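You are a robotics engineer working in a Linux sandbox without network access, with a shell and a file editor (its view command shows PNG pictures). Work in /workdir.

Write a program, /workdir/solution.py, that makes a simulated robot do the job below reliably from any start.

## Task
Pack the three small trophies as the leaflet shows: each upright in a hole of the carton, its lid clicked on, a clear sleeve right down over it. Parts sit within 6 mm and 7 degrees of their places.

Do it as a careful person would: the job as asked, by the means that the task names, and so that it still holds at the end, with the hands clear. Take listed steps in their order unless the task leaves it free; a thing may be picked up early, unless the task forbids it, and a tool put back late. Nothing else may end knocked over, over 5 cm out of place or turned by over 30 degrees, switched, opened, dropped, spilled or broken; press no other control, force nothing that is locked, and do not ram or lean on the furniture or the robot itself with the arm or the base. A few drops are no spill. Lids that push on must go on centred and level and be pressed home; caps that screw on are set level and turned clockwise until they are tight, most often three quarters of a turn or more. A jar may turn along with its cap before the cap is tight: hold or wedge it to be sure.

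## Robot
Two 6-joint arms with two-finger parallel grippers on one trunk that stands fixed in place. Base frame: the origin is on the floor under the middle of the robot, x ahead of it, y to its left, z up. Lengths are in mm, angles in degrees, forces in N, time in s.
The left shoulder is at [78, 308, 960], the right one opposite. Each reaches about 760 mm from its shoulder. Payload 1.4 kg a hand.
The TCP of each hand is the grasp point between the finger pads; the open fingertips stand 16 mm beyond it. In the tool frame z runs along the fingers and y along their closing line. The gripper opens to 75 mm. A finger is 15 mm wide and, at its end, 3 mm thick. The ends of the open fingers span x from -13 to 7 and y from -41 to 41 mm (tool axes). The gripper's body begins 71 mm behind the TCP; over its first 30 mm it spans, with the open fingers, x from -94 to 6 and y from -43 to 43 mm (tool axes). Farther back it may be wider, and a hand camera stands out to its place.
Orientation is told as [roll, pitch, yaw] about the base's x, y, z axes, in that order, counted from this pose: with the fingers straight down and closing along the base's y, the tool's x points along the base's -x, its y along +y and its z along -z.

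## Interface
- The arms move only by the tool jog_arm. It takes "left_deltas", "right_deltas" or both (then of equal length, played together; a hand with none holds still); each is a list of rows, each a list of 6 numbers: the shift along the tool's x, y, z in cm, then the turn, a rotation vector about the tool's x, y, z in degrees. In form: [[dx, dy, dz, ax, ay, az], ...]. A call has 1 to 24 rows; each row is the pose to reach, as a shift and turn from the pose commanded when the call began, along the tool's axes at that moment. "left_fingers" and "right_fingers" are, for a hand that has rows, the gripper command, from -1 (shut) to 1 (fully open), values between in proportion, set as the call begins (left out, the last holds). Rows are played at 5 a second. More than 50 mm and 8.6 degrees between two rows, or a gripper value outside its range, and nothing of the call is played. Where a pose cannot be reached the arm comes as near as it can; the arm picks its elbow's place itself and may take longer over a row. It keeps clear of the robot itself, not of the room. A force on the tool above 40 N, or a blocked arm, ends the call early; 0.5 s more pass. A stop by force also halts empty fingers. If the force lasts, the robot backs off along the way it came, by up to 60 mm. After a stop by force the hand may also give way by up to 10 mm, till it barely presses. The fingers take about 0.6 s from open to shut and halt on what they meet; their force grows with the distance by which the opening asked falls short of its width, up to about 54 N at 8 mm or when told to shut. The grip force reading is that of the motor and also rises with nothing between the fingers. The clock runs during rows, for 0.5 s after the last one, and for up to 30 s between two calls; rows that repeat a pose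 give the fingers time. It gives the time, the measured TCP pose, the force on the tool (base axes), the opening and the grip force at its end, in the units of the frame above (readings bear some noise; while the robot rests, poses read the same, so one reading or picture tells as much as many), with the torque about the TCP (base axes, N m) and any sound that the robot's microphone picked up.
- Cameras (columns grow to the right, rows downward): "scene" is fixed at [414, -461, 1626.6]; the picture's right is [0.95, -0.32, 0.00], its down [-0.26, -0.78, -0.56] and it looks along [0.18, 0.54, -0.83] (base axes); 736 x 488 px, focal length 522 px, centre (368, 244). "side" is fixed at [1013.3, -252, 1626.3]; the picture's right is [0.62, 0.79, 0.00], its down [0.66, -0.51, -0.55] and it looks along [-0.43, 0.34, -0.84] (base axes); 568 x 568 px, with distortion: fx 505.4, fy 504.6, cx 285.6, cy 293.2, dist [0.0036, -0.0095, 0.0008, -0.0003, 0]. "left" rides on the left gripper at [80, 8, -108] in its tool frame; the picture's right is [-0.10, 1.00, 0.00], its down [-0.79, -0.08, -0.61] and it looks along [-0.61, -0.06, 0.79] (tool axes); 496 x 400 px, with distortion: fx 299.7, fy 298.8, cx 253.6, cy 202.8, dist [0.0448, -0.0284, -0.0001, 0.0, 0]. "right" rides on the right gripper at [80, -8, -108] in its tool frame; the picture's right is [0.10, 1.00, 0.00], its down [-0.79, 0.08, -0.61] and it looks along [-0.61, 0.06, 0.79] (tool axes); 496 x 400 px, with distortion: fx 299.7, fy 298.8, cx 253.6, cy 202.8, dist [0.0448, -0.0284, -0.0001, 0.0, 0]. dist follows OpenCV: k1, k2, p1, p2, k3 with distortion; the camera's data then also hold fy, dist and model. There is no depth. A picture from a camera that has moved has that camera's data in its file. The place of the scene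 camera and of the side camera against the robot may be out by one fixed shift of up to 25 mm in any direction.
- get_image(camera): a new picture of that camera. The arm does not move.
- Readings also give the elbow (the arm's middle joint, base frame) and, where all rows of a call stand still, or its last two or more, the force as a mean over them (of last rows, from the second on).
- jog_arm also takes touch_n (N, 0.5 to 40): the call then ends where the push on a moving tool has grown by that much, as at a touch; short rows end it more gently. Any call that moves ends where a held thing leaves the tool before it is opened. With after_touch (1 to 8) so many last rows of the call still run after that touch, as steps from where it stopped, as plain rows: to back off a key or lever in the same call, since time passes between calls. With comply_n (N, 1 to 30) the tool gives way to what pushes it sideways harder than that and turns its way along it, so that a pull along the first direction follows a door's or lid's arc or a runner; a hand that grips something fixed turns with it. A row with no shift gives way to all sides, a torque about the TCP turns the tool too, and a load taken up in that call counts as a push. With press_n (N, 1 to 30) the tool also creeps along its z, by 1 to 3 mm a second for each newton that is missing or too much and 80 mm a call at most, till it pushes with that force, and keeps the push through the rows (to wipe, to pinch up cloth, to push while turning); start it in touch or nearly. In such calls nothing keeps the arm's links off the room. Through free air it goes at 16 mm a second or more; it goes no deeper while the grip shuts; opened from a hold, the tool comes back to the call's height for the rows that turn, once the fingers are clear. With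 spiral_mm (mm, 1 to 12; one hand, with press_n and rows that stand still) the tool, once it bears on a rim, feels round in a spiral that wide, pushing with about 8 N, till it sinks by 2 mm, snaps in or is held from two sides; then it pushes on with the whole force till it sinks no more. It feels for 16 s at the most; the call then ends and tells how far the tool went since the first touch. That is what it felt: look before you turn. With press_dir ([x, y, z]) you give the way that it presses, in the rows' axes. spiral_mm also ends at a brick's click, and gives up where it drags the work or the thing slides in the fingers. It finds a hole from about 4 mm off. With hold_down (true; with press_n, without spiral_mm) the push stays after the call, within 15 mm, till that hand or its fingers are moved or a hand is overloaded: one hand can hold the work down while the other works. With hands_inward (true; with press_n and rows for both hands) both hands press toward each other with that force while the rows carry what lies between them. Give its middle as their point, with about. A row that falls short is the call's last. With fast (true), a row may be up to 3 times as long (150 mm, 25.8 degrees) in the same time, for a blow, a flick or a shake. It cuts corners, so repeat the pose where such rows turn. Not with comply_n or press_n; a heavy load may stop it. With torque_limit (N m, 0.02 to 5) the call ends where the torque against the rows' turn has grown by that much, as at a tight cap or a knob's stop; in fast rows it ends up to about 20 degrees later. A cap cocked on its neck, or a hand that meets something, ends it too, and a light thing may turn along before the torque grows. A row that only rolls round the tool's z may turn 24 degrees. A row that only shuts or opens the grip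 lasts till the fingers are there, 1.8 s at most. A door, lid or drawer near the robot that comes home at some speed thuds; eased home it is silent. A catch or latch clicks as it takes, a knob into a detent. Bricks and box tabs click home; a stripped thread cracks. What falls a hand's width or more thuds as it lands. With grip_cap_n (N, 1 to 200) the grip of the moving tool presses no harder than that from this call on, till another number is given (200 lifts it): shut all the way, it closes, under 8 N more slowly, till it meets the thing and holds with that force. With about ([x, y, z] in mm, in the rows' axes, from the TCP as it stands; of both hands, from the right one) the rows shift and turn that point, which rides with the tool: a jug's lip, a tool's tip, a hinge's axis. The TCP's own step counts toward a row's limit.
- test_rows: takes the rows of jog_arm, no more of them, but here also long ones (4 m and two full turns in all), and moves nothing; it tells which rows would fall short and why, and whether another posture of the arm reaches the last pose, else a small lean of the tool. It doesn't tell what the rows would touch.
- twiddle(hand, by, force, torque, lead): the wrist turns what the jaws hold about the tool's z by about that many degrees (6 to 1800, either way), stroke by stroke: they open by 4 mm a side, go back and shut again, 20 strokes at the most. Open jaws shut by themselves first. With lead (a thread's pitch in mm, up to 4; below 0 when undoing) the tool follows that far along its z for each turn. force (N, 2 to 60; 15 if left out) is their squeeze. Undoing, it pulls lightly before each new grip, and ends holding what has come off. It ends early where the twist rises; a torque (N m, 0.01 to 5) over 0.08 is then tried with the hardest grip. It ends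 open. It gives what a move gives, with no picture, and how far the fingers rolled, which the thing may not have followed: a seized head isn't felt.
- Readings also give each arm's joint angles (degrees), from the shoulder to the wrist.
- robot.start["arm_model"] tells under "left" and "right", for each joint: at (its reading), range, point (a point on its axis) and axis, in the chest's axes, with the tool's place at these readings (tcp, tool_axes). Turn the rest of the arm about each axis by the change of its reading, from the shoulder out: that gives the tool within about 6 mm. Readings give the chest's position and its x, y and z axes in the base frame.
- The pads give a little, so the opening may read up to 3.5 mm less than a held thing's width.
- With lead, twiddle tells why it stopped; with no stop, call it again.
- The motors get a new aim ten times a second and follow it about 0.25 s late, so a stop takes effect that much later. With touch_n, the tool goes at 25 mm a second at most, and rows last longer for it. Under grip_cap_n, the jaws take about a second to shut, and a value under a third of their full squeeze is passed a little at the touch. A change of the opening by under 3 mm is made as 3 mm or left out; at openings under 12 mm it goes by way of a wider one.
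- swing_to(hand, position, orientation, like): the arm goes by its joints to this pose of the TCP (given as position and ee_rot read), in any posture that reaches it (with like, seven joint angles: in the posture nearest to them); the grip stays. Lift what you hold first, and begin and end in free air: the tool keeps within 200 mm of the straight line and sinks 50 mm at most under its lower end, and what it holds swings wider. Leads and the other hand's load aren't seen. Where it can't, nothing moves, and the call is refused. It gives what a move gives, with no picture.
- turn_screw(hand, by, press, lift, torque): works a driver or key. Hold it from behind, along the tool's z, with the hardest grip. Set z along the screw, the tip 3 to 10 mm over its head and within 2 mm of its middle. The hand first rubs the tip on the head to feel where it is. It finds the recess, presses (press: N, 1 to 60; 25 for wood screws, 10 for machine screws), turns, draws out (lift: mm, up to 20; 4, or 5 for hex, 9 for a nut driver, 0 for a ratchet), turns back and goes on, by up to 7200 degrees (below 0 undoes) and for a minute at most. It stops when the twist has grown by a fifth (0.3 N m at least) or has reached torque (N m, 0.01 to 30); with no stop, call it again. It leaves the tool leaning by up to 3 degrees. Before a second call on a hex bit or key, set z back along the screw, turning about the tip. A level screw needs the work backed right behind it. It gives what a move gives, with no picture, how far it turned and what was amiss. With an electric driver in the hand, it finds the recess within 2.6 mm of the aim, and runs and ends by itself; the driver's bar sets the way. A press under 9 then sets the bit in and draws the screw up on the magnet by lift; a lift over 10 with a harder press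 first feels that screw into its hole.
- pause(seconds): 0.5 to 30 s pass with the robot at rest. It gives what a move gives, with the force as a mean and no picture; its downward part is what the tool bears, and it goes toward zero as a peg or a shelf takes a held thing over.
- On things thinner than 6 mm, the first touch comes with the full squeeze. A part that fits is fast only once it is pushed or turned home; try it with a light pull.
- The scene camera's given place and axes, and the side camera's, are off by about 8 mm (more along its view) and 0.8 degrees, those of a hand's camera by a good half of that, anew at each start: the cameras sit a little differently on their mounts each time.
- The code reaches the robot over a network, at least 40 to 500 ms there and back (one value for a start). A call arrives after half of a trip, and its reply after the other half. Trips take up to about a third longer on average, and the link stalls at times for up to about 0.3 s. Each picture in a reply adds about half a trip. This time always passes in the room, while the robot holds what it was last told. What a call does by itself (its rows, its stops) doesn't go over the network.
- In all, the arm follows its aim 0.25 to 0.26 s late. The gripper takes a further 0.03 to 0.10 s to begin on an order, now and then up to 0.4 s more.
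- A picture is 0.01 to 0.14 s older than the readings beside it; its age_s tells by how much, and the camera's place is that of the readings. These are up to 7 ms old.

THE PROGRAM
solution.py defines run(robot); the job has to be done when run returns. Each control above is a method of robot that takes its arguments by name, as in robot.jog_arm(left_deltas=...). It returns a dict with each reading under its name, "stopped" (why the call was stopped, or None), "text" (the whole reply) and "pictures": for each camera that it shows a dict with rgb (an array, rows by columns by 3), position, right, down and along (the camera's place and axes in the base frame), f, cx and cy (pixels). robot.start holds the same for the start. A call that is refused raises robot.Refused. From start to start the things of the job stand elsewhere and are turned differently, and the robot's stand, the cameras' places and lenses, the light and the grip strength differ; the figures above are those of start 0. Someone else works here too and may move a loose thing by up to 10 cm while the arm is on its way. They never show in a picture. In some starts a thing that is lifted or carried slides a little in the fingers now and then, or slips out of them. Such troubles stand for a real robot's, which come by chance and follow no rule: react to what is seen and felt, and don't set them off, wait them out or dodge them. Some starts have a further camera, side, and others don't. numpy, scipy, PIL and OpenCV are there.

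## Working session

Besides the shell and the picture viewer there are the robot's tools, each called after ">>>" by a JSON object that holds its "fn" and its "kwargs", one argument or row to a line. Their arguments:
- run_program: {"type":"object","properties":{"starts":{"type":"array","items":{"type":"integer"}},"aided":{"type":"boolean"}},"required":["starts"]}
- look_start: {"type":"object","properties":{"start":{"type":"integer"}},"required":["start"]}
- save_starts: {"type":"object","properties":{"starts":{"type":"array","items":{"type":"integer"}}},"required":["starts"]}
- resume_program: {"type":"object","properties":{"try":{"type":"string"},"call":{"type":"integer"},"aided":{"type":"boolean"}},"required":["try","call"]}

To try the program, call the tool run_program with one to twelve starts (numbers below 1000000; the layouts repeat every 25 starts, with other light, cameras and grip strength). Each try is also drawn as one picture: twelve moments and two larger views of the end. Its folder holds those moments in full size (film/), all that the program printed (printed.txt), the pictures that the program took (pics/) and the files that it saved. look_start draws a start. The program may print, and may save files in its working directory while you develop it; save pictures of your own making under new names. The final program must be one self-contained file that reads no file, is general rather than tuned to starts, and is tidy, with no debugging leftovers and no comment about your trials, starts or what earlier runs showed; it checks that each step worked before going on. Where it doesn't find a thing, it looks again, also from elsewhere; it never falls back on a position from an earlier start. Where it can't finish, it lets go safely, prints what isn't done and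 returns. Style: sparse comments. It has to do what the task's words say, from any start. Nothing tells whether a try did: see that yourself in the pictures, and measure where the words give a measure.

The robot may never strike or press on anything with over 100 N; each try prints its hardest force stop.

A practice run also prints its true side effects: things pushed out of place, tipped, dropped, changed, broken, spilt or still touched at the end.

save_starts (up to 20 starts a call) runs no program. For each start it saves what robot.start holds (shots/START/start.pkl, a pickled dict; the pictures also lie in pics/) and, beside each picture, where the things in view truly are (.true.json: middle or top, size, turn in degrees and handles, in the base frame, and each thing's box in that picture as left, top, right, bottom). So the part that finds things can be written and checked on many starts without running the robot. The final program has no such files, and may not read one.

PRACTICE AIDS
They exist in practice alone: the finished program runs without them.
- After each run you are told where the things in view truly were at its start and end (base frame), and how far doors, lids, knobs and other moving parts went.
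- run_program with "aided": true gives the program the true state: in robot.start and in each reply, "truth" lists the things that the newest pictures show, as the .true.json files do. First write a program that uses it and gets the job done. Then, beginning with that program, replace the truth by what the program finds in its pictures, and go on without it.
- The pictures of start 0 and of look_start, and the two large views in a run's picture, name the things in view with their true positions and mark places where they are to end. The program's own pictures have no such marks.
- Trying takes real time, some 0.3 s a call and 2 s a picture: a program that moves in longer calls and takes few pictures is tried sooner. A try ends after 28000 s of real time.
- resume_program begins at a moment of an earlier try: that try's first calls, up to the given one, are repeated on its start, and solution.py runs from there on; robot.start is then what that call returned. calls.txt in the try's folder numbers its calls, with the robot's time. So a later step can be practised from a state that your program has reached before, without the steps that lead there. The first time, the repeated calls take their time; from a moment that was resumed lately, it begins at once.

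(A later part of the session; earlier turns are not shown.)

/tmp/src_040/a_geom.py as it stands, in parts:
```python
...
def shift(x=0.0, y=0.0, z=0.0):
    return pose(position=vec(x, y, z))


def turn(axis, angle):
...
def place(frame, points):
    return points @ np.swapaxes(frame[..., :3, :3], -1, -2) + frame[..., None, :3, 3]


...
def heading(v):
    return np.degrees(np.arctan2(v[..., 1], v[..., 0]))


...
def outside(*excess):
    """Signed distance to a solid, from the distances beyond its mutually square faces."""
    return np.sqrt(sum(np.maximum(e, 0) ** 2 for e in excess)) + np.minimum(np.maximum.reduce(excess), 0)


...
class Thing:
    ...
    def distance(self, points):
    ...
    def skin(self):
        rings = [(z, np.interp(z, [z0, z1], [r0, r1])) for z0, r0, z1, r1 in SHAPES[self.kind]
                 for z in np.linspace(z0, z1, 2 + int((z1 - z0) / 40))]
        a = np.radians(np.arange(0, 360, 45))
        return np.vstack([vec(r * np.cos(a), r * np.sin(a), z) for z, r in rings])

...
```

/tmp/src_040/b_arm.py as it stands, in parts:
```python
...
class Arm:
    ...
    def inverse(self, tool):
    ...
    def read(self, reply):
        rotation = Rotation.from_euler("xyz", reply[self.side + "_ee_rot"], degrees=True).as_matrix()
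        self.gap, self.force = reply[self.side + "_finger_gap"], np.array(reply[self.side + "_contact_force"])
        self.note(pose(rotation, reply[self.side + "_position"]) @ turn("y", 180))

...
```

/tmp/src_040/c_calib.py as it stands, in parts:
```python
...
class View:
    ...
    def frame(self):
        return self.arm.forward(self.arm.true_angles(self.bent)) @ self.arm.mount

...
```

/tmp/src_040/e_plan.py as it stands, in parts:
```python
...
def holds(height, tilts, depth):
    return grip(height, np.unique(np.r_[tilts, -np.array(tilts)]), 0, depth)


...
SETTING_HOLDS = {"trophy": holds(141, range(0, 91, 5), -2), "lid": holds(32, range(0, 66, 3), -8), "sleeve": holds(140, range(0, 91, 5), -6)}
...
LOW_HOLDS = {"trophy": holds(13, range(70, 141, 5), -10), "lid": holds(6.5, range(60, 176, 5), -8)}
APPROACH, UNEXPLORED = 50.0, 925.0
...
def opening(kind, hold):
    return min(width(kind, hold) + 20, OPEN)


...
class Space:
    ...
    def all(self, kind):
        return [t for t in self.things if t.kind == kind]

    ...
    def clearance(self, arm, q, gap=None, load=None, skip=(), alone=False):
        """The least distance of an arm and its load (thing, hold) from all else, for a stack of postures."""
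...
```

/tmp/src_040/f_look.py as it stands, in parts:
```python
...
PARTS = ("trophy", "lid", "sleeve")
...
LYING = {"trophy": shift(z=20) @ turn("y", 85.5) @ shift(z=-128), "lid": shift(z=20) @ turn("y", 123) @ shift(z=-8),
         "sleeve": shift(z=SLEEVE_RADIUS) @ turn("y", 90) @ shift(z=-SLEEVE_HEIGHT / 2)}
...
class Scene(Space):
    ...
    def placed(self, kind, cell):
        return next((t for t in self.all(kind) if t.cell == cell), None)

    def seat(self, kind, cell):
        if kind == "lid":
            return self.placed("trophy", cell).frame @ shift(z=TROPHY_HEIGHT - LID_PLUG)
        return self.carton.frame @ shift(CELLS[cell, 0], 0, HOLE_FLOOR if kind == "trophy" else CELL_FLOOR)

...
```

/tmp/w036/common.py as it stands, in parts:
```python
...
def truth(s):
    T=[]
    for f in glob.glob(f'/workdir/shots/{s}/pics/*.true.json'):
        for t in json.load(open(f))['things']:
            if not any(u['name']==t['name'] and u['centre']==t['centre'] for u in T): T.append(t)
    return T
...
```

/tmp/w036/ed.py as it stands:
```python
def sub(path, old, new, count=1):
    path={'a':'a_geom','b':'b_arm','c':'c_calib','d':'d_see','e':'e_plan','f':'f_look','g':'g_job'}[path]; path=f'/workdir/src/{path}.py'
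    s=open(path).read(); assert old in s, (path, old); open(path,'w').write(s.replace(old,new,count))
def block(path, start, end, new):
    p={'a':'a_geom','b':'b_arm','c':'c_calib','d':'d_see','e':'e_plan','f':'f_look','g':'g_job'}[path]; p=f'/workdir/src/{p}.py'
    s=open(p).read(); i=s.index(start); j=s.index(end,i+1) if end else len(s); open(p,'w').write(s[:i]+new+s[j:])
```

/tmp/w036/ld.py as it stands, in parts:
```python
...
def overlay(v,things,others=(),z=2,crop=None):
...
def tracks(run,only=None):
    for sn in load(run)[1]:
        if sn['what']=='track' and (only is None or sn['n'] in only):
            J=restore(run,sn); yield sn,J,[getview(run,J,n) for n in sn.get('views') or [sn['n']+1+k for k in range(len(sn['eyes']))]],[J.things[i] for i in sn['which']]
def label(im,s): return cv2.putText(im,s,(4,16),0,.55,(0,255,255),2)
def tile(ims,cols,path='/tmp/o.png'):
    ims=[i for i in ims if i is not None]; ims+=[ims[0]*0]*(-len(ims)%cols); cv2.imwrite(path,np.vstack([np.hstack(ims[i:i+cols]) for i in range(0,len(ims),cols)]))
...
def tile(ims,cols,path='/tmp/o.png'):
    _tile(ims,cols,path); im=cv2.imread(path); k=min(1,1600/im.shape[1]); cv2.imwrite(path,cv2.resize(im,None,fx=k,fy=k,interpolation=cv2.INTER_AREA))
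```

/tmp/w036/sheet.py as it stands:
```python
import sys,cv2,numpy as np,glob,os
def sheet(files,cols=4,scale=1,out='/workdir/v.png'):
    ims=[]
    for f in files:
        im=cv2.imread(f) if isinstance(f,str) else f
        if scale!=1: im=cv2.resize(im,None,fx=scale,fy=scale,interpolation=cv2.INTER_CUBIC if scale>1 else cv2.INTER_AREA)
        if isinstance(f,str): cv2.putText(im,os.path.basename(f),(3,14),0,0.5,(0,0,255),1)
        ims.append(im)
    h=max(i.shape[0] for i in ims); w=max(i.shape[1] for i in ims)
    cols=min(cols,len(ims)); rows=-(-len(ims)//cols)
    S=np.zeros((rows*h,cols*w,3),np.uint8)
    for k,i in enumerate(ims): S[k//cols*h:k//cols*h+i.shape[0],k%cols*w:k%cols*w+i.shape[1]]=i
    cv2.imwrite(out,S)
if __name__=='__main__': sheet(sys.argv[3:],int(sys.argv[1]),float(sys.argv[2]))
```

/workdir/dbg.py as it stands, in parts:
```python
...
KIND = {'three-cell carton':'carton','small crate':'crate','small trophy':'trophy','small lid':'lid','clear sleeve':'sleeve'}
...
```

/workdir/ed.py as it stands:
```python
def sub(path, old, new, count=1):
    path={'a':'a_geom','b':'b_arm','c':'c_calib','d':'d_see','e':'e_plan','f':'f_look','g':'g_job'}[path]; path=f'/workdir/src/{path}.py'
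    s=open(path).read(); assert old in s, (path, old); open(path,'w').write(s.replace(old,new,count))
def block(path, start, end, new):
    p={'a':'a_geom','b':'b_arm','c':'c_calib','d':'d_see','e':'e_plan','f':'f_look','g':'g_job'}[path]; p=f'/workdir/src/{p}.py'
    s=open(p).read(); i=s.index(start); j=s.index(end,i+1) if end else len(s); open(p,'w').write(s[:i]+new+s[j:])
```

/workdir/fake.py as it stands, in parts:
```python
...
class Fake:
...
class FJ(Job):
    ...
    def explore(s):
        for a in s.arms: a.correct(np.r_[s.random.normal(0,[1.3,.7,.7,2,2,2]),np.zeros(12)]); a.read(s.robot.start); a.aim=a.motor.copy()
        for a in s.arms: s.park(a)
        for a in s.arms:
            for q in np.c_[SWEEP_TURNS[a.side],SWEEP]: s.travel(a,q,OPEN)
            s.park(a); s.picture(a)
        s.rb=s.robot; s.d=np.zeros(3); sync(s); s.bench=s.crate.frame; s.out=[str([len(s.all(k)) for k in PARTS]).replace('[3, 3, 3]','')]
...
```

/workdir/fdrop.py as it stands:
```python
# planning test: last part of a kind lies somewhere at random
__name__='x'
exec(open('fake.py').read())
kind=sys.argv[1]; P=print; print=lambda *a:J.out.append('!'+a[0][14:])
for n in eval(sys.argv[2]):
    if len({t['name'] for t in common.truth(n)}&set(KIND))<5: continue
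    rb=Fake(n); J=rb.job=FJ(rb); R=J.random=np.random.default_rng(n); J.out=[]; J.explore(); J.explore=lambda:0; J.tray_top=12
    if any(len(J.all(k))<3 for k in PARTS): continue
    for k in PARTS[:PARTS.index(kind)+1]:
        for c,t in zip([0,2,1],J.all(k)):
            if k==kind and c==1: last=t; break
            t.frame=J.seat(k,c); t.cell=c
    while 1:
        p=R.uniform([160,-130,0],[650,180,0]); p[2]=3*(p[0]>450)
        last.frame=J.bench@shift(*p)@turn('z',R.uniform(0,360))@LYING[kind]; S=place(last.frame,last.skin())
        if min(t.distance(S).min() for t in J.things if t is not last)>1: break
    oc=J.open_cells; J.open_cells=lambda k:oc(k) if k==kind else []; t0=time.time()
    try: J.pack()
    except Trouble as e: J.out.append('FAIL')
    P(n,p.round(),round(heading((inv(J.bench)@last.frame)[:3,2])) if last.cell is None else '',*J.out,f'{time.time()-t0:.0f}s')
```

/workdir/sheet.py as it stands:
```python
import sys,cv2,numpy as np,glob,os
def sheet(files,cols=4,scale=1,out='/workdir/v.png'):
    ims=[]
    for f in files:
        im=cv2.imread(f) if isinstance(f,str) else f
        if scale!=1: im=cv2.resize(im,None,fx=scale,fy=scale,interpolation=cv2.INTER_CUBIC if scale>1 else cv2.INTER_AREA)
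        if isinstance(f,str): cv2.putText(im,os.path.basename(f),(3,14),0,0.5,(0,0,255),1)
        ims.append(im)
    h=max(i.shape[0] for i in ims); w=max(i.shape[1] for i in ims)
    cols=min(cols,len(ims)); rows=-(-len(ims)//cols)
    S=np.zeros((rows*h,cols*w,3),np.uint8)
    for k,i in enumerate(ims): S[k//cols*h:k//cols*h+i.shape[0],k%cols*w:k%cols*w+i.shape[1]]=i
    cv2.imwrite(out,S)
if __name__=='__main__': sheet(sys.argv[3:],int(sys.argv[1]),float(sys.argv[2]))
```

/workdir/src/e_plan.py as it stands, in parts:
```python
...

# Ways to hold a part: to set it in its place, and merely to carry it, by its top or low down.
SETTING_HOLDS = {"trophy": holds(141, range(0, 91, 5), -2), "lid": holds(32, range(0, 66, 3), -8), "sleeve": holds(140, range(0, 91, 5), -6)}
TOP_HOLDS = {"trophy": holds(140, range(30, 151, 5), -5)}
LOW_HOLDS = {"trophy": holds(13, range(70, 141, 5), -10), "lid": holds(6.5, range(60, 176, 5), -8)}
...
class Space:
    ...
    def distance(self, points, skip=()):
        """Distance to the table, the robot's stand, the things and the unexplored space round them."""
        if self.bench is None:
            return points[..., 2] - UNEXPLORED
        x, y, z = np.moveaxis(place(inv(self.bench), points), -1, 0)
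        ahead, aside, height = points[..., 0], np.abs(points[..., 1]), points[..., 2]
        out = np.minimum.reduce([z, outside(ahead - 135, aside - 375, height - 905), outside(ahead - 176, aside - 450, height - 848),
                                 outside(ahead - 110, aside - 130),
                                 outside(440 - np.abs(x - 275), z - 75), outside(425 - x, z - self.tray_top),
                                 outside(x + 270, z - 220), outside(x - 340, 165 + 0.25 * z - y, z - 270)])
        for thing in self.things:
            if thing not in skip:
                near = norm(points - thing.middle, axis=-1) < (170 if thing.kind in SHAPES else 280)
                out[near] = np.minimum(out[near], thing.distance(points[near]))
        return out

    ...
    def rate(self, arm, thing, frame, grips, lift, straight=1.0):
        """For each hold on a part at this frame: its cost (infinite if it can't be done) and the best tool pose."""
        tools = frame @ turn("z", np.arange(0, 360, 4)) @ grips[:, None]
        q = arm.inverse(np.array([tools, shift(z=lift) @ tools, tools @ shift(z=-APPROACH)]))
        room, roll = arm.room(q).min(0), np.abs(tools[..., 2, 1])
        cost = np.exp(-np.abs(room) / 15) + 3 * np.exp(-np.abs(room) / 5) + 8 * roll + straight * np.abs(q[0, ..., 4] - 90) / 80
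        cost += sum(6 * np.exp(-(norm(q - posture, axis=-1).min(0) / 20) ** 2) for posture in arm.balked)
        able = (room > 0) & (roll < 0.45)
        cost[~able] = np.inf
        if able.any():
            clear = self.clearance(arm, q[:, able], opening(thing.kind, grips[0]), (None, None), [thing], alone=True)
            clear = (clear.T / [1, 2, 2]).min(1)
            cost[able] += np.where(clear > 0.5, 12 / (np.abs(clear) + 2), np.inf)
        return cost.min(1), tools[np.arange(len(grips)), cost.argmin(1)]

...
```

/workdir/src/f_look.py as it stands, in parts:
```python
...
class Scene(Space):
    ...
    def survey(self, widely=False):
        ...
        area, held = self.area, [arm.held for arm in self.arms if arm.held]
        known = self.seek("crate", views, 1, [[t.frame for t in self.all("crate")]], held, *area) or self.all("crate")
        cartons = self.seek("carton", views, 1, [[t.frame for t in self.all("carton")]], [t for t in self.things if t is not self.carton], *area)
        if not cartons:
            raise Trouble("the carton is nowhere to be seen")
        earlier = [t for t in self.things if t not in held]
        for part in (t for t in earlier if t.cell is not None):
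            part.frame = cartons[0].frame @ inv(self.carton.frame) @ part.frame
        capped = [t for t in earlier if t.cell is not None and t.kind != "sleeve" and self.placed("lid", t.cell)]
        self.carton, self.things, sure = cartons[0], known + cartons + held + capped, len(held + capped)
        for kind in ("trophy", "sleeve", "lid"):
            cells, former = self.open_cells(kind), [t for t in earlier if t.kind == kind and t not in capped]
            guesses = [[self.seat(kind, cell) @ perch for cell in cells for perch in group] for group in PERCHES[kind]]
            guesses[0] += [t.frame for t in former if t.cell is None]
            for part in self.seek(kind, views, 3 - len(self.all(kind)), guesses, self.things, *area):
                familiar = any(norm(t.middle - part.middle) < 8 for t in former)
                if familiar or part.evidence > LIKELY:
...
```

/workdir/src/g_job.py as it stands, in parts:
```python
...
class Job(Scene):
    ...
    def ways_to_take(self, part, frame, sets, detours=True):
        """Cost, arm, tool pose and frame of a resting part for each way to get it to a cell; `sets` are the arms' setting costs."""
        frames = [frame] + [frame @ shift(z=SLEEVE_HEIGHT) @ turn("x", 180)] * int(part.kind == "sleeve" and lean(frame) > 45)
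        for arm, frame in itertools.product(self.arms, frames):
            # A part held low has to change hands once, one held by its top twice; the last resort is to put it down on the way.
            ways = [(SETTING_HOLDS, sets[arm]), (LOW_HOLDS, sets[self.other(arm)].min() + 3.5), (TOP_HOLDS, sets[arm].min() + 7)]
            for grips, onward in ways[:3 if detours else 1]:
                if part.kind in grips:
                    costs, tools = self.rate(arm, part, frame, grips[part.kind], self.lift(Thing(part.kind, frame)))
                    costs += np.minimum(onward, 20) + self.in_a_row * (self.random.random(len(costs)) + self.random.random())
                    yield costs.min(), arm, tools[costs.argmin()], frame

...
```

```bash
cd /workdir && sed -n '708,1030p' runs/040_start302/log.txt | grep -vE "pic|# settle" | grep -E "track|creep|==|Trying|seated|^    [a-z]" | sed 's/  */ /g' | cut -c1-160
```

```text
== set_in right cell 1 q [ 32.66 27.72 95.54 20.81 61.94 -33.98]
 track#484 sleeve [441.7 9.8 931.9] ax[0. 0.02 1. ] m0.47 n131 e3.6 moved [-1.3 1. 0.2] 0.6deg 0.5s
 track#484 carton [441.8 10.9 730.1] ax[-0.01 0.01 1. ] m0.58 n150 e4.5 moved [-0.3 -0.3 -0.8] 0.3deg 0.5s
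 track#484 lid1 [443.1 9.3 877.4] ax[0.01 0.02 1. ] m0.27 n182 e1.5 moved [ 0.3 -4.1 -0.6] 0.2deg 0.5s
 track#489 sleeve [441.3 9.3 851.4] ax[-0. 0.01 1. ] m0.35 n202 e2.9 moved [-0.3 -0.8 0. ] 0.2deg 1.7s
 track#489 carton [441.5 10.7 730.6] ax[-0.01 0.01 1. ] m0.59 n150 e4.5 moved [-0.4 -0.2 0.5] 0.2deg 1.7s
 creep (98, 80) False [ 0.1 3.4 94.4] #497
 track#502 sleeve [437.7 3.9 931.4] ax[0.01 0.04 1. ] m0.46 n115 e3.4 moved [-1.9 -5. 0.5] 1.6deg 0.5s
 track#502 carton [441.2 10.5 730.1] ax[-0.01 0.01 1. ] m0.58 n148 e4.3 moved [-0.3 -0.2 -0.4] 0.0deg 0.5s
 track#502 lid1 [444.1 8.7 878.1] ax[0.01 0.01 1. ] m0.28 n182 e1.6 moved [1.2 0. 0.2] 0.4deg 0.5s
 track#509 sleeve [443.2 8.6 934.2] ax[-0.01 0. 1. ] m0.42 n121 e3.0 moved [-0. 1.2 0.1] 0.4deg 0.5s
 track#509 carton [441.7 10.6 730. ] ax[-0.01 0.01 1. ] m0.58 n149 e4.4 moved [ 0.5 0.1 -0.2] 0.1deg 0.5s
 track#509 lid1 [443.6 9.2 878. ] ax[0. 0.01 1. ] m0.28 n182 e1.6 moved [-0.4 0.4 -0. ] 0.3deg 0.5s
 track#514 sleeve [443. 7.2 849.1] ax[-0.01 0.02 1. ] m0.35 n195 e2.8 moved [ 0.9 -0.9 -0.3] 0.7deg 1.6s
 track#514 carton [441.3 10.8 730.6] ax[-0.01 0.01 1. ] m0.57 n149 e4.3 moved [-0.4 0.2 0.6] 0.1deg 1.6s
 creep (98, 80) False [ 8.6 -0.1 89.2] #526
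 track#531 sleeve [437.8 0.7 932.1] ax[0.03 0.07 1. ] m0.45 n113 e3.2 moved [-4. -8.6 0.9] 3.7deg 0.5s
 track#531 carton [441.5 10.9 730.4] ax[-0.01 0. 1. ] m0.60 n149 e4.6 moved [ 0.2 0.1 -0.3] 0.1deg 0.5s
 track#531 lid1 [445.3 8.8 878.3] ax[-0. 0.01 1. ] m0.29 n182 e1.8 moved [ 2.1 -0.4 -0.4] 0.4deg 0.5s
 track#537 sleeve [444.3 9.4 933.2] ax[-0.01 0. 1. ] m0.50 n120 e3.8 moved [ 0.3 0.2 -0.3] 0.1deg 0.5s
 track#537 carton [441.6 10.9 730.5] ax[-0.01 0. 1. ] m0.61 n149 e4.8 moved [ 0. -0. 0.1] 0.1deg 0.5s
 track#537 lid1 [448.2 7.1 878.5] ax[-0. 0. 1.] m0.26 n182 e1.4 moved [ 2.9 -1.7 0.1] 0.2deg 0.5s
 track#543 sleeve [445.1 6.5 851.7] ax[-0. 0.01 1. ] m0.37 n195 e3.1 moved [ 0.6 -0.3 -0. ] 0.3deg 0.4s
 track#543 carton [441.8 11.1 730.7] ax[-0.01 0. 1. ] m0.59 n149 e4.5 moved [0.2 0.2 0.2] 0.0deg 0.4s
 creep (98, 80) False [ 6.2 4.1 89.3] #549
 track#554 sleeve [442.8 8.3 931.4] ax[0.01 0.01 1. ] m0.50 n120 e3.9 moved [-0.7 0.6 0.3] 0.4deg 0.6s
 track#554 carton [441.6 11.4 730.6] ax[-0.01 0. 1. ] m0.62 n149 e4.9 moved [-0.2 0.3 -0.1] 0.1deg 0.6s
 track#554 lid1 [448.3 6.8 878.5] ax[-0. 0. 1.] m0.33 n182 e2.2 moved [-0.2 -0.5 -0.2] 0.0deg 0.6s
 track#560 sleeve [446.7 7. 853.6] ax[-0.01 0.01 1. ] m0.38 n194 e3.2 moved [ 0.3 -0.7 -0.3] 0.3deg 0.4s
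 track#560 carton [441.3 11.2 730.9] ax[-0.01 0. 1. ] m0.61 n148 e4.7 moved [-0.2 -0.2 0.3] 0.0deg 0.4s
 creep (98, 80) False [ 6.4 2.6 88.9] #567
 track#572 sleeve [446.6 5.5 931.9] ax[-0.01 0. 1. ] m0.48 n122 e3.7 moved [-0.1 -0.5 0. ] 0.1deg 0.5s
 track#572 carton [441.1 11.2 730.8] ax[-0.01 0. 1. ] m0.59 n148 e4.5 moved [-0.3 -0.1 -0.1] 0.0deg 0.5s
 track#572 lid1 [448.5 6.2 878.5] ax[-0. 0. 1.] m0.29 n182 e1.8 moved [ 0.5 -0.4 -0.2] 0.0deg 0.5s
Trying again: the sleeve does not go home.
== survey (False,) {}
 seated? sleeve 2 [ 0.6 -4.7 8.2] 0.0 False
 seated? sleeve 0 [ 1.8 -0.2 0.3] 0.1 True
 crate [460.4 319.8 729.5] ax[0.01 0. 1. ] m0.86 n98 e3.6
 carton [441.3 10.7 729.4] ax[-0.01 0. 1. ] m0.51 n294 e4.9
 sleeve [445.7 5.9 936.4] ax[-0. 0.01 1. ] m0.48 n122 e3.7
 trophy0 [449.1 93.8 731.3] ax[ 0.01 -0.01 1. ] m0.59 n91 e4.1
 trophy2 [429.6 -69.4 730.5] ax[0.02 0. 1. ] m0.54 n100 e3.8
 trophy1 [439.4 11.1 730.5] ax[ 0.02 -0. 1. ] m0.56 n105 e4.1
 lid1 [448.7 5.8 877.2] ax[-0. 0. 1.] m0.29 n182 e1.8
 lid2 [434. -70.4 876.8] ax[ 0.01 -0. 1. ] m0.45 n156 e3.6
 lid0 [450.5 88.9 876.7] ax[-0. 0.01 1. ] m0.40 n176 e3.1
 sleeve [427.6 -69.8 763.1] ax[-0.01 0. 1. ] m0.41 n308 e4.6
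 sleeve0 [449.6 89.5 754.7] ax[-0.01 0. 1. ] m0.48 n193 e4.6
== advance sleeve #587 t=875.4
== set_in right cell 1 q [ 32.02 24.41 104.85 7.55 61.22 -29.01]
 track#593 sleeve [440.6 9.2 930.7] ax[-0. 0.01 1. ] m0.49 n106 e3.5 moved [ 0. 0.1 -0. ] 0.2deg 0.5s
 track#593 carton [441.6 10.2 730.3] ax[-0.01 0.01 1. ] m0.63 n133 e4.8 moved [ 0.3 -0.5 0.8] 0.3deg 0.5s
 track#593 lid1 [443.2 9.6 877.9] ax[-0.01 0.01 1. ] m0.42 n177 e3.5 moved [-5.4 3.8 0.8] 0.4deg 0.5s
 track#598 sleeve [441.8 8.8 933.2] ax[-0.01 0.01 1. ] m0.53 n105 e3.9 moved [-0.2 -0.1 -0.2] 0.4deg 0.5s
 track#598 carton [441.4 10.7 730.7] ax[-0.01 0.01 1. ] m0.65 n132 e5.0 moved [-0.2 0.5 0.4] 0.1deg 0.5s
 track#598 lid1 [442.6 10.2 878.3] ax[-0.01 0.01 1. ] m0.43 n175 e3.5 moved [-0.7 0.6 0.3] 0.2deg 0.5s
 track#603 sleeve [442. 8. 850.8] ax[-0.01 0.01 1. ] m0.39 n143 e2.9 moved [ 0.2 -0.8 0.2] 0.1deg 1.6s
 track#603 carton [441.3 10.5 730.6] ax[-0.01 0.01 1. ] m0.62 n134 e4.7 moved [-0.1 -0.1 -0.1] 0.0deg 1.6s
 creep (98, 80) True [-0.4 -0.5 80. ] #612
 track#617 sleeve [441.1 9.3 772.2] ax[-0.01 0.01 1. ] m0.33 n181 e2.4 moved [-0.4 -0.8 0.3] 0.3deg 1.7s
 track#617 carton [441.2 10.4 730.4] ax[-0.02 0.01 1. ] m0.48 n101 e2.6 moved [-0.1 -0.2 -0.2] 0.1deg 1.7s
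 creep (18, 3) True [-0.3 -0.5 2.6] #625
 track#632 sleeve1 [439.5 10.9 755.9] ax[-0. 0.01 1. ] m0.39 n210 e3.5 moved [-1.3 0.4 0.3] 0.8deg 0.4s
 track#632 carton [441.7 10.3 730.6] ax[-0.01 0.01 1. ] m0.52 n86 e2.8 moved [ 0.6 -0.1 0.1] 0.1deg 0.4s
 seated? sleeve 1 [-0.2 -1.9 0.2] 0.7 True
== advance sleeve #632 t=None
== grasp right sleeve [427.6 -69.8 763.1] ax[-0.01 0. 1. ] m0.41 n308 e4.6 h144 tilt 45 q [ 31.41 9.5 120.74 4.59 87.17 -3.38]
 track#637 sleeve [429. -74.1 757.4] ax[-0.01 -0. 1. ] m0.52 n186 e5.0 moved [ 1.4 -4.3 -5.7] 0.5deg 0.2s
== advance sleeve #642 t=953.1
== set_in right cell 2 q [ 29.37 11.51 120. 4.05 80.57 -10.81]
 track#648 sleeve [432.4 -68.1 931.6] ax[0. 0.01 1. ] m0.51 n130 e4.1 moved [ 1.6 3.9 -1. ] 0.6deg 0.5s
 track#648 carton [441.6 10.5 730.3] ax[-0.01 0.01 1. ] m0.53 n132 e3.6 moved [-0.1 0.2 -0.2] 0.1deg 0.5s
 track#648 lid2 [434.7 -71.2 878.2] ax[-0. 0.01 1. ] m0.52 n184 e4.9 moved [ 1.7 -1.1 -0.1] 0.4deg 0.5s
 track#654 sleeve [433.1 -72.9 850.5] ax[0. 0.02 1. ] m0.56 n165 e5.3 moved [-0.3 -0.2 -0. ] 0.8deg 0.4s
 track#654 carton [442. 10.4 730.5] ax[-0.01 0.01 1. ] m0.53 n134 e3.6 moved [ 0.4 -0.1 0.2] 0.1deg 0.4s
 creep (98, 80) False [ 2.4 4.3 96.7] #661
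 track#666 sleeve [436. -70.1 930.8] ax[-0.01 -0. 1. ] m0.46 n130 e3.6 moved [ 0.4 0.1 -0.3] 0.6deg 0.5s
 track#666 carton [441.5 10.6 730.2] ax[-0.01 0.01 1. ] m0.58 n131 e4.1 moved [-0.5 0.2 -0.3] 0.1deg 0.5s
 track#666 lid2 [436.3 -72.1 877.7] ax[-0.01 0.01 1. ] m0.53 n182 e5.0 moved [ 0.9 -0.7 -0.7] 0.4deg 0.5s
```

```bash
cd /workdir && cat > /tmp/t2.py <<'E'
exec(open('/workdir/ld.py').read())
ims=[]
for sn,J,V,T in tracks(sys.argv[1],eval(sys.argv[2])):
    for t,f in zip(T,sn['after']): t.frame=f
    for v in V:
        im=overlay(v,[T[int(sys.argv[3])]],J.things,4,400)
        if im is not None: ims.append(label(im,f'{v.i} {v.arm.side}'))
tile(ims,3)
E
OMP_NUM_THREADS=1 python3 /tmp/t2.py 040_start302 "[484,554,593]" 2
```

```text
(no output)
```

View /tmp/o.png

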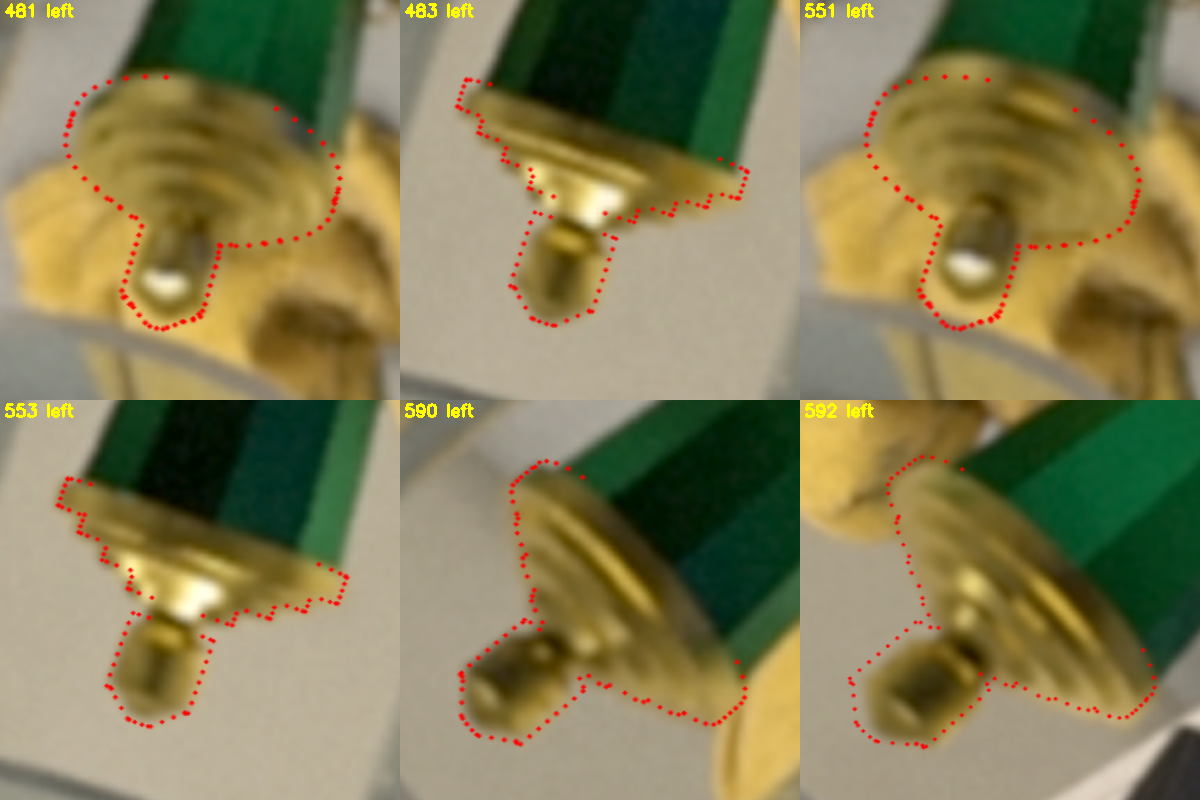

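```bash
cd /workdir && cat common.py | head -30; cat > /tmp/t3.py <<'E'
import sys; sys.path.insert(0,'/workdir')
import common, numpy as np, collections
D=collections.defaultdict(list)
for n in range(100):
    T=common.truth(n); c=[t for t in T if t['name']=='small crate']
    if not c: continue
    c=c[0]; a=np.radians(c['turn'] if 'turn' in c else c['turned']); R=np.array([[np.cos(a),np.sin(a),0],[-np.sin(a),np.cos(a),0],[0,0,1]])
    for t in T:
        if 'middle' in t: D[t['name']].append(np.r_[R@(np.array(t['middle'])-c['middle'])+[0,0,30],t['size'],(t.get('turn',t.get('turned'))-np.degrees(a)+180)%360-180])
np.set_printoptions(suppress=True,precision=0,linewidth=200)
for k,v in D.items(): v=np.array(v); print(k,len(v),'min',v.min(0),'max',v.max(0))
E
python3 /tmp/t3.py
```

```text
import json,pickle,glob,numpy as np,cv2
def truth(s):
    T=[]
    for f in glob.glob(f'/workdir/shots/{s}/pics/*.true.json'):
        for t in json.load(open(f))['things']:
            if not any(u['name']==t['name'] and u['centre']==t['centre'] for u in T): T.append(t)
    return T
def start(s): return pickle.load(open(f'/workdir/shots/{s}/start.pkl','rb'))Traceback (most recent call last):
  File "/tmp/t3.py", line 7, in <module>
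    c=c[0]; a=np.radians(c['turn'] if 'turn' in c else c['turned']); R=np.array([[np.cos(a),np.sin(a),0],[-np.sin(a),np.cos(a),0],[0,0,1]])
                                                       ~^^^^^^^^^^
KeyError: 'turned'
```

```bash
cd /workdir && python3 -c "
import common; print(common.truth(1)[0])"; 
```

```text
{'name': 'three-cell carton', 'centre': [421.0, 272.0, 762.0], 'size': [246.0, 84.0, 38.0], 'yaw': -44.0, 'tilt': 0, 'foot_top_z': [743.0, 781.0], 'box': [207, 298, 304, 395]}
```

```bash
cd /workdir && cat > /tmp/t3.py <<'E'
import sys; sys.path.insert(0,'/workdir')
import common, numpy as np, collections
D=collections.defaultdict(list)
for n in range(100):
    T=common.truth(n); c=[t for t in T if t['name']=='small crate']
    if not c: continue
    c=c[0]; a=np.radians(c['yaw']); R=np.array([[np.cos(a),np.sin(a),0],[-np.sin(a),np.cos(a),0],[0,0,1]])
    for t in T:
        if 'centre' in t: D[t['name']].append(np.r_[R@(np.array(t['centre'])-c['centre'])+[0,0,30],t['size'],(t['yaw']-np.degrees(a)+180)%360-180])
np.set_printoptions(suppress=True,precision=0,linewidth=200)
for k,v in D.items(): v=np.array(v); print(k,len(v),'min',v.min(0),'max',v.max(0))
E
python3 /tmp/t3.py
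```

```text
three-cell carton 91 min [292. -91.  19. 246.  84.  38. -21.] max [314.  25.  19. 246.  84.  38.  10.]
small trophy 273 min [-82.  -3.  29.  55.  58. 149. -99.] max [ 82.   2.  29.  55.  58. 149.  99.]
clear sleeve 273 min [ 559. -176.   84.   73.   73.  160.  -94.] max [615. 216.  84.  73.  73. 160. 179.]
small lid 273 min [ 468. -152.   23.   48.   48.   38.   -8.] max [523. 194.  23.  48.  48.  38.  10.]
champion plate 74 min [-250. -140.   35.   56.    3.   30.   -6.] max [-223.  -45.   35.   56.    3.   30.    8.]
slotted block 73 min [-250. -140.   14.   80.   45.   29.   -6.] max [-223.  -45.   15.   80.   45.   29.    8.]
small crate 91 min [  0.   0.  30. 300. 230.  60.   0.] max [  0.   0.  30. 300. 230.  60.   0.]
two-handled cup 71 min [-238.  -40.   36.   91.   54.   72.   -6.] max [-217.   55.   36.   91.   54.   72.    8.]
sleeve tray 79 min [525. -69.   6. 190. 300.  12.  -8.] max [562. 110.   6. 190. 300.  12.  10.]
knobbed lid 45 min [-367. -115.   19.   56.   56.   38.   -6.] max [-345.  -17.   19.   56.   56.   38.    8.]
upper deck 3 min [-246.  149.   37.  140.  127.   75.   -6.] max [-239.  155.   38.  140.  127.   75.   -5.]
folded yellow t-shirt 53 min [774. -69.  10. 189. 229.  21.  -6.] max [799. 152.  52. 189. 229.  21.   9.]
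ringed riser 3 min [-457. -134.   15.   31.   31.   30.   -5.] max [-436.  -49.   15.   31.   31.   30.    6.]
```

View /workdir/start0/pics/000_scene.png

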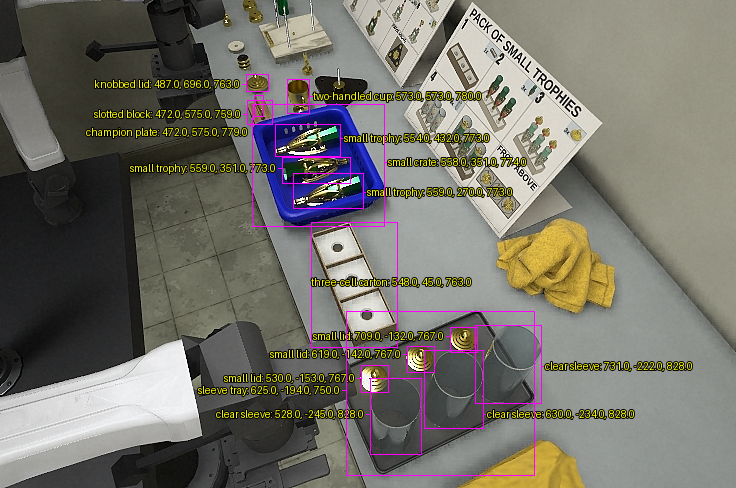

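```bash
cd /workdir && export OMP_NUM_THREADS=1 OPENBLAS_NUM_THREADS=1 && sed -i 's/\[650,180,0\]/[650,230,0]/' fdrop.py && (timeout 550 python3 fdrop.py sleeve "range(0,60,2)" > /tmp/a1 & timeout 550 python3 fdrop.py sleeve "range(1,60,2)" > /tmp/a2; wait); cat /tmp/a1 /tmp/a2 | sort -n | sed 's/  */ /g' | cut -c1-110 > /tmp/before.txt; grep -c FAIL /tmp/before.txt; wc -l /tmp/before.txt; cat /tmp/a1 /tmp/a2 | grep FAIL | sort -n | sed 's/  */ /g' | cut -c1-100
```

```text
0
56 /tmp/before.txt
13 [282. 150. 0.] -166 !no sleeve can be reached. !no sleeve can be reached. !no sleeve can be reach
15 [422. 210. 0.] -33 !no sleeve can be reached. !no sleeve can be reached. !no sleeve can be reache
18 [605. 190. 3.] 9 !no sleeve can be reached. !no sleeve can be reached. !no sleeve can be reached.
32 [455. 199. 3.] -162 !no sleeve can be reached. !no sleeve can be reached. !no sleeve can be reach
37 [298. 124. 0.] 111 !no sleeve can be reached. !no sleeve can be reached. !no sleeve can be reache
43 [311. 213. 0.] -167 !no sleeve can be reached. !no sleeve can be reached. !no sleeve can be reach
50 [444. 191. 0.] -144 !no sleeve can be reached. !no sleeve can be reached. !no sleeve can be reach
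51 [235. 140. 0.] -3 !no sleeve can be reached. !no sleeve can be reached. !no sleeve can be reached
52 [404. 181. 0.] -80 !no sleeve can be reached. !no sleeve can be reached. !no sleeve can be reache
```

```bash
cd /workdir && export OMP_NUM_THREADS=1 OPENBLAS_NUM_THREADS=1 && cat > /tmp/e.py <<'E'
from ed import *
sub('e','''and merely to carry it, by its top or low down.''','''and merely to carry it, high up or low down.''')
sub('e','''TOP_HOLDS = {"trophy": holds(140, range(30, 151, 5), -5)}''','''HIGH_HOLDS = {"trophy": holds(140, range(30, 151, 5), -5), "sleeve": np.vstack([holds(z, range(65, 106, 10), -6) for z in (90, 120, 150)])}''')
sub('g','TOP_HOLDS','HIGH_HOLDS')
sub('g','one held by its top twice','one held high twice')
sub('f','''capped = [t for t in earlier if t.cell is not None and t.kind != "sleeve" and self.placed("lid", t.cell)]''','''capped = [t for t in earlier if t.cell is not None and (held or t.kind != "sleeve") and self.placed("lid", t.cell)]''')
E
PYTHONPATH=. python3 /tmp/e.py; cat > /tmp/fd2.py <<'E'
__name__='x'
exec(open('fake.py').read())
kind=sys.argv[1]; P=print; print=lambda *a:0
res=[]
for n in eval(sys.argv[2]):
    if len({t['name'] for t in common.truth(n)}&set(KIND))<5: continue
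    rb=Fake(n); J=rb.job=FJ(rb); R=J.random=np.random.default_rng(n); J.out=[]; J.explore(); J.explore=lambda:0; J.tray_top=4
    if any(len(J.all(k))<3 for k in PARTS): continue
    for a in J.arms: a.padding=1
    for k in PARTS[:PARTS.index(kind)+1]:
        for c,t in zip([0,2,1],J.all(k)):
            if k==kind and c==1: last=t; break
            t.frame=J.seat(k,c); t.cell=c
    for rep in range(8):
        while 1:
            p=R.uniform([160,-130,0],[650,230,0]); p[2]=3*(p[0]>450)
            last.frame=J.bench@shift(*p)@turn('z',R.uniform(0,360))@LYING[kind]; S=place(last.frame,last.skin())
            if min(t.distance(S).min() for t in J.things if t is not last)>1: break
        part=last; best={}
        for arm in J.arms:
            for nm,G in (('set',SETTING_HOLDS),('low',LOW_HOLDS),('high',HIGH_HOLDS)):
                if part.kind not in G: continue
                for fr in [part.frame]+[part.frame@shift(z=160)@turn('x',180)]*(part.kind=='sleeve'):
                    grips=G[part.kind]; tools = fr @ turn("z", np.arange(0, 360, 4)) @ grips[:, None]
                    q = arm.inverse(np.array([tools, shift(z=40) @ tools, tools @ shift(z=-APPROACH)]))
                    room, roll = arm.room(q).min(0), np.abs(tools[..., 2, 1]); able=(room>0)&(roll<.8)
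                    if not able.any(): continue
                    clear = J.clearance(arm, q[:, able], opening(part.kind, grips[0]), (None, None), [part], alone=True)
                    c=(clear.T/[1,2,2]).min(1)
                    for key,m in (('old',(roll[able]<.45)&(nm!='high')),('new',roll[able]<.45),('roll',roll[able]<.8)):
                        if m.any(): best[key]=max(best.get(key,-999),c[m].max())
        res.append([best.get(k,-999) for k in ('old','new','roll')])
        if res[-1][0]<.5: P(n,p.round(),round(heading((inv(J.bench)@last.frame)[:3,2])),np.round(res[-1]))
P((np.array(res)>.5).mean(0),len(res))
E
timeout 550 python3 /tmp/fd2.py sleeve "range(0,25)"
```

```text
0 [226. 130.   0.] 112 [-14. -13. -10.]
0 [352. 190.   0.] -136 [-14. -14. -14.]
0 [201. 170.   0.] 86 [-5. -5. -5.]
1 [631. 131.   3.] 100 [-999. -999.   -4.]
1 [239. 219.   0.] 42 [-38. -33. -22.]
1 [466. 150.   3.] -30 [-17. -17.   9.]
2 [316. 203.   0.] -110 [-9. -7. -7.]
2 [493. 176.   3.] 146 [-29. -29.   6.]
2 [450. 146.   3.] 71 [-5. -5. -2.]
2 [170. 170.   0.] 162 [-16. -13. -10.]
3 [161. 220.   0.] 113 [-18. -18.  -8.]
3 [306. 137.   0.] 79 [-8. -7. -7.]
3 [370. 143.   0.] 37 [-4.  6.  6.]
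4 [401. 113.   0.] 78 [-4. -4.  4.]
5 [380. 158.   0.] 115 [-19. -19.  -0.]
5 [167. 206.   0.] -56 [-12. -12. -12.]
7 [456. 100.   3.] 54 [-8. 13. 13.]
8 [385. 129.   0.] 19 [-30. -30.   2.]
8 [298. 191.   0.] -123 [-20. -20.  -9.]
8 [251. 165.   0.] -69 [-9. -9. -9.]
9 [222. 217.   0.] 81 [-4. -4. -4.]
10 [271. 177.   0.] -11 [-16. -15.  -3.]
12 [192. 207.   0.] -46 [-21. -15.  -4.]
12 [170. 210.   0.] -144 [-36. -31. -20.]
12 [269. 211.   0.] 171 [-20. -20.  -9.]
13 [282. 150.   0.] -166 [-0.  2.  3.]
14 [498. 229.   3.] 155 [-999. -999.    3.]
15 [173. 148.   0.] -9 [-999. -999.   -9.]
15 [334. 131.   0.] -1 [-999. -999.    2.]
16 [197. 133.   0.] -71 [-9. -3. -3.]
16 [233. 221.   0.] -35 [-45. -45. -31.]
18 [605. 190.   3.] 9 [-999. -999.    6.]
18 [354. 184.   0.] -135 [-15. -15.  -0.]
19 [242. 164.   0.] -116 [-7. -7. -5.]
19 [223. 169.   0.] -160 [-12.  -9.  -9.]
19 [350. 184.   0.] -148 [-14. -14.   4.]
20 [389.  92.   0.] 48 [-8.  2.  2.]
20 [287.  92.   0.] -107 [-0. -0. -0.]
21 [376. 106.   0.] 0 [-999. -999.   -3.]
21 [326. 188.   0.] -122 [-36. -36. -36.]
22 [214. 124.   0.] -99 [-5. -5. -5.]
22 [514. 226.   3.] 177 [-999 -999 -999]
22 [270. 117.   0.] -17 [-999. -999.   -3.]
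22 [364.  88.   0.] 173 [-999. -999.    7.]
24 [262. 196.   0.] 112 [-2. -0. -0.]
[0.76 0.78 0.83] 184
```

```bash
cd /workdir && export OMP_NUM_THREADS=1 OPENBLAS_NUM_THREADS=1 && cat > /tmp/e.py <<'E'
from ed import *
sub('e','''outside(x - 340, 165 + 0.25 * z - y, z - 270)])''','''outside(x - 340, 205 - 4 * self.arms[0].padding + 0.25 * z - y, z - 270)])''')
sub('e','''able = (room > 0) & (roll < 0.45)''','''able = (room > 0) & (roll < (0.45 if thing.kind == "trophy" else 0.8))''')
E
PYTHONPATH=. python3 /tmp/e.py; (timeout 550 python3 /tmp/fd2.py sleeve "range(0,25)" | tail -1 & timeout 550 python3 /tmp/fd2.py lid "range(0,25)" | tail -40; wait)
```

```text
15 [337.  82.   0.] -72 [-6. -6. -6.]
15 [287. 112.   0.] 89 [-21. -21. -13.]
15 [173. 148.   0.] -9 [-999. -999.   -9.]
15 [334. 131.   0.] -1 [-1. -1. -1.]
16 [630. 225.   3.] 59 [-36. -36. -22.]
16 [233. 221.   0.] -35 [-32. -32. -27.]
16 [631.  94.   3.] 21 [-16. -16. -15.]
16 [521.  58.   3.] -71 [-2. -2. -2.]
17 [649. 170.   3.] -156 [-2. -2. -2.]
17 [312. -68.   0.] -138 [-3. -3. -3.]
18 [522. 112.   3.] -130 [0. 0. 0.]
18 [222.  95.   0.] 3 [-11. -11. -10.]
18 [354. 184.   0.] -135 [-9. -9. -6.]
19 [361.  91.   0.] -137 [-4. -4. -4.]
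19 [341. 103.   0.] 40 [-2. -2. -2.]
19 [242. 164.   0.] -116 [-0. -0. -0.]
19 [382. 176.   0.] 155 [0. 0. 0.]
19 [223. 169.   0.] -160 [-0. -0. -0.]
19 [191. 168.   0.] -100 [-1. -1. -1.]
20 [287.  92.   0.] -107 [-2. -2. -2.]
20 [194. 205.   0.] -169 [-999. -999.  -30.]
21 [646. -55.   3.] -108 [0. 0. 0.]
21 [376. 106.   0.] 0 [-999. -999.   -9.]
21 [288.  40.   0.] -142 [-7. -7. -7.]
21 [515.  49.   3.] 138 [-37. -37. -10.]
21 [444.  15.   0.] 95 [-1. -1. -1.]
21 [ 507. -102.    3.] 114 [0. 0. 0.]
21 [326. 188.   0.] -122 [-999 -999 -999]
22 [487.  19.   3.] -171 [-6. -6. -6.]
22 [214. 124.   0.] -99 [-13. -13. -13.]
22 [514. 226.   3.] 177 [-999 -999 -999]
22 [270. 117.   0.] -17 [-43. -43. -13.]
22 [364.  88.   0.] 173 [-999. -999.  -11.]
22 [413.  33.   0.] -7 [-4. -4. -4.]
23 [466. 145.   3.] -21 [-5. -5. -5.]
23 [646. -19.   3.] 60 [-1. -1. -1.]
23 [451.  -5.   3.] 141 [-2. -2. -2.]
24 [262. 196.   0.] 112 [-6. -6. -5.]
24 [449. 186.   0.] 123 [-0. -0. -0.]
[0.49 0.49 0.49] 184
[0.79 0.82 0.88] 184
```

```bash
cd /workdir && export OMP_NUM_THREADS=1 OPENBLAS_NUM_THREADS=1 && sed 's/^res=\[\]/res=[]; exec(sys.argv[3])/' /tmp/fd2.py > /tmp/fd3.py; (timeout 550 python3 /tmp/fd3.py lid "range(0,25)" 'HIGH_HOLDS["lid"]=holds(28,range(0,131,5),-12)' | tail -1 & timeout 550 python3 /tmp/fd3.py lid "range(0,25)" 'LOW_HOLDS["lid"]=holds(6.5,range(0,176,5),-11)' | tail -50; wait)
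```

```text
5 [340. 212.   0.] -23 [-40. -40. -33.]
7 [648. 155.   3.] -4 [-20. -20. -16.]
8 [285.  83.   0.] -127 [-10. -10.  -6.]
8 [628. 129.   3.] 43 [-11. -11. -11.]
8 [437. 124.   0.] -133 [-7. -7. -6.]
8 [204.  90.   0.] 49 [-1. -1. -1.]
9 [315. 124.   0.] -93 [-2. -2. -1.]
9 [222. 217.   0.] 81 [-19. -19. -19.]
10 [384.  28.   0.] 134 [0. 0. 0.]
12 [192. 207.   0.] -46 [-17. -17. -11.]
12 [542. -58.   3.] -85 [-1. -1. -1.]
12 [170. 210.   0.] -144 [-23. -23. -15.]
12 [269. 211.   0.] 171 [-33. -33. -17.]
12 [552. 138.   3.] 29 [-6. -6. -4.]
13 [634. -88.   3.] -162 [-6. -6. -6.]
14 [477. 135.   3.] -177 [0. 0. 0.]
14 [272. 104.   0.] 108 [-18. -18. -17.]
14 [387. 191.   0.] 152 [-45. -45.  -4.]
14 [498. 229.   3.] 155 [-999. -999.   -8.]
15 [169. 190.   0.] 83 [-14. -14.  -7.]
15 [422. 210.   0.] -33 [-8. -8. -4.]
15 [389. 218.   0.] -78 [-31. -31. -31.]
15 [337.  82.   0.] -72 [-7. -7. -3.]
15 [287. 112.   0.] 89 [-23. -23. -11.]
15 [173. 148.   0.] -9 [-999. -999.   -9.]
16 [630. 225.   3.] 59 [-37. -37. -20.]
16 [233. 221.   0.] -35 [-32. -32. -24.]
16 [631.  94.   3.] 21 [-16. -16. -15.]
17 [649. 170.   3.] -156 [-2. -2. -2.]
18 [222.  95.   0.] 3 [-11. -11.  -9.]
18 [354. 184.   0.] -135 [-9. -9. -3.]
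19 [361.  91.   0.] -137 [-3. -3. -1.]
19 [341. 103.   0.] 40 [-1. -1. -1.]
19 [242. 164.   0.] -116 [-0. -0. -0.]
20 [287.  92.   0.] -107 [-2. -2. -2.]
20 [194. 205.   0.] -169 [-999. -999.  -24.]
21 [376. 106.   0.] 0 [-999. -999.   -4.]
21 [288.  40.   0.] -142 [-9. -9. -7.]
21 [515.  49.   3.] 138 [-36. -36.  -6.]
21 [326. 188.   0.] -122 [-999 -999 -999]
22 [487.  19.   3.] -171 [-4. -4. -4.]
22 [214. 124.   0.] -99 [-13. -13. -13.]
22 [514. 226.   3.] 177 [-999 -999 -999]
22 [270. 117.   0.] -17 [-43. -43. -12.]
22 [364.  88.   0.] 173 [-999. -999.  -10.]
22 [413.  33.   0.] -7 [-4. -4. -4.]
23 [466. 145.   3.] -21 [-4. -4. -2.]
23 [451.  -5.   3.] 141 [-2. -2. -2.]
24 [262. 196.   0.] 112 [-3. -3. -2.]
[0.6 0.6 0.6] 184
[0.49 0.51 0.51] 184
```

```bash
cd /workdir && export OMP_NUM_THREADS=1 OPENBLAS_NUM_THREADS=1 && (timeout 500 python3 fdrop.py sleeve "[13,15,18,32,37]" > /tmp/a1 & timeout 500 python3 fdrop.py sleeve "[43,50,51,52]" > /tmp/a2; wait); cat /tmp/a1 /tmp/a2 | sort -n | sed 's/  */ /g; s/no sleeve can be reached/NR/g' | cut -c1-160
```

```text
13 [282. 150. 0.] sL^-75 PUT[0, 0, 0] sR^45>1 11s
15 [422. 210. 0.] -33 !NR. !NR. !NR. !NR. !NR. FAIL 1s
18 [605. 190. 3.] 9 !NR. !NR. !NR. !NR. !NR. FAIL 1s
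32 [455. 199. 3.] -162 !NR. !NR. !NR. !NR. !NR. FAIL 1s
37 [298. 124. 0.] sR^-75 PUT[0, 0, 0] sR^50>1 9s
43 [311. 213. 0.] -167 !NR. !NR. !NR. !NR. !NR. FAIL 1s
50 [444. 191. 0.] -144 !NR. !NR. !NR. !NR. !NR. FAIL 1s
51 [235. 140. 0.] sR^55>1 3s
52 [404. 181. 0.] -80 !NR. !NR. !NR. !NR. !NR. FAIL 1s
```

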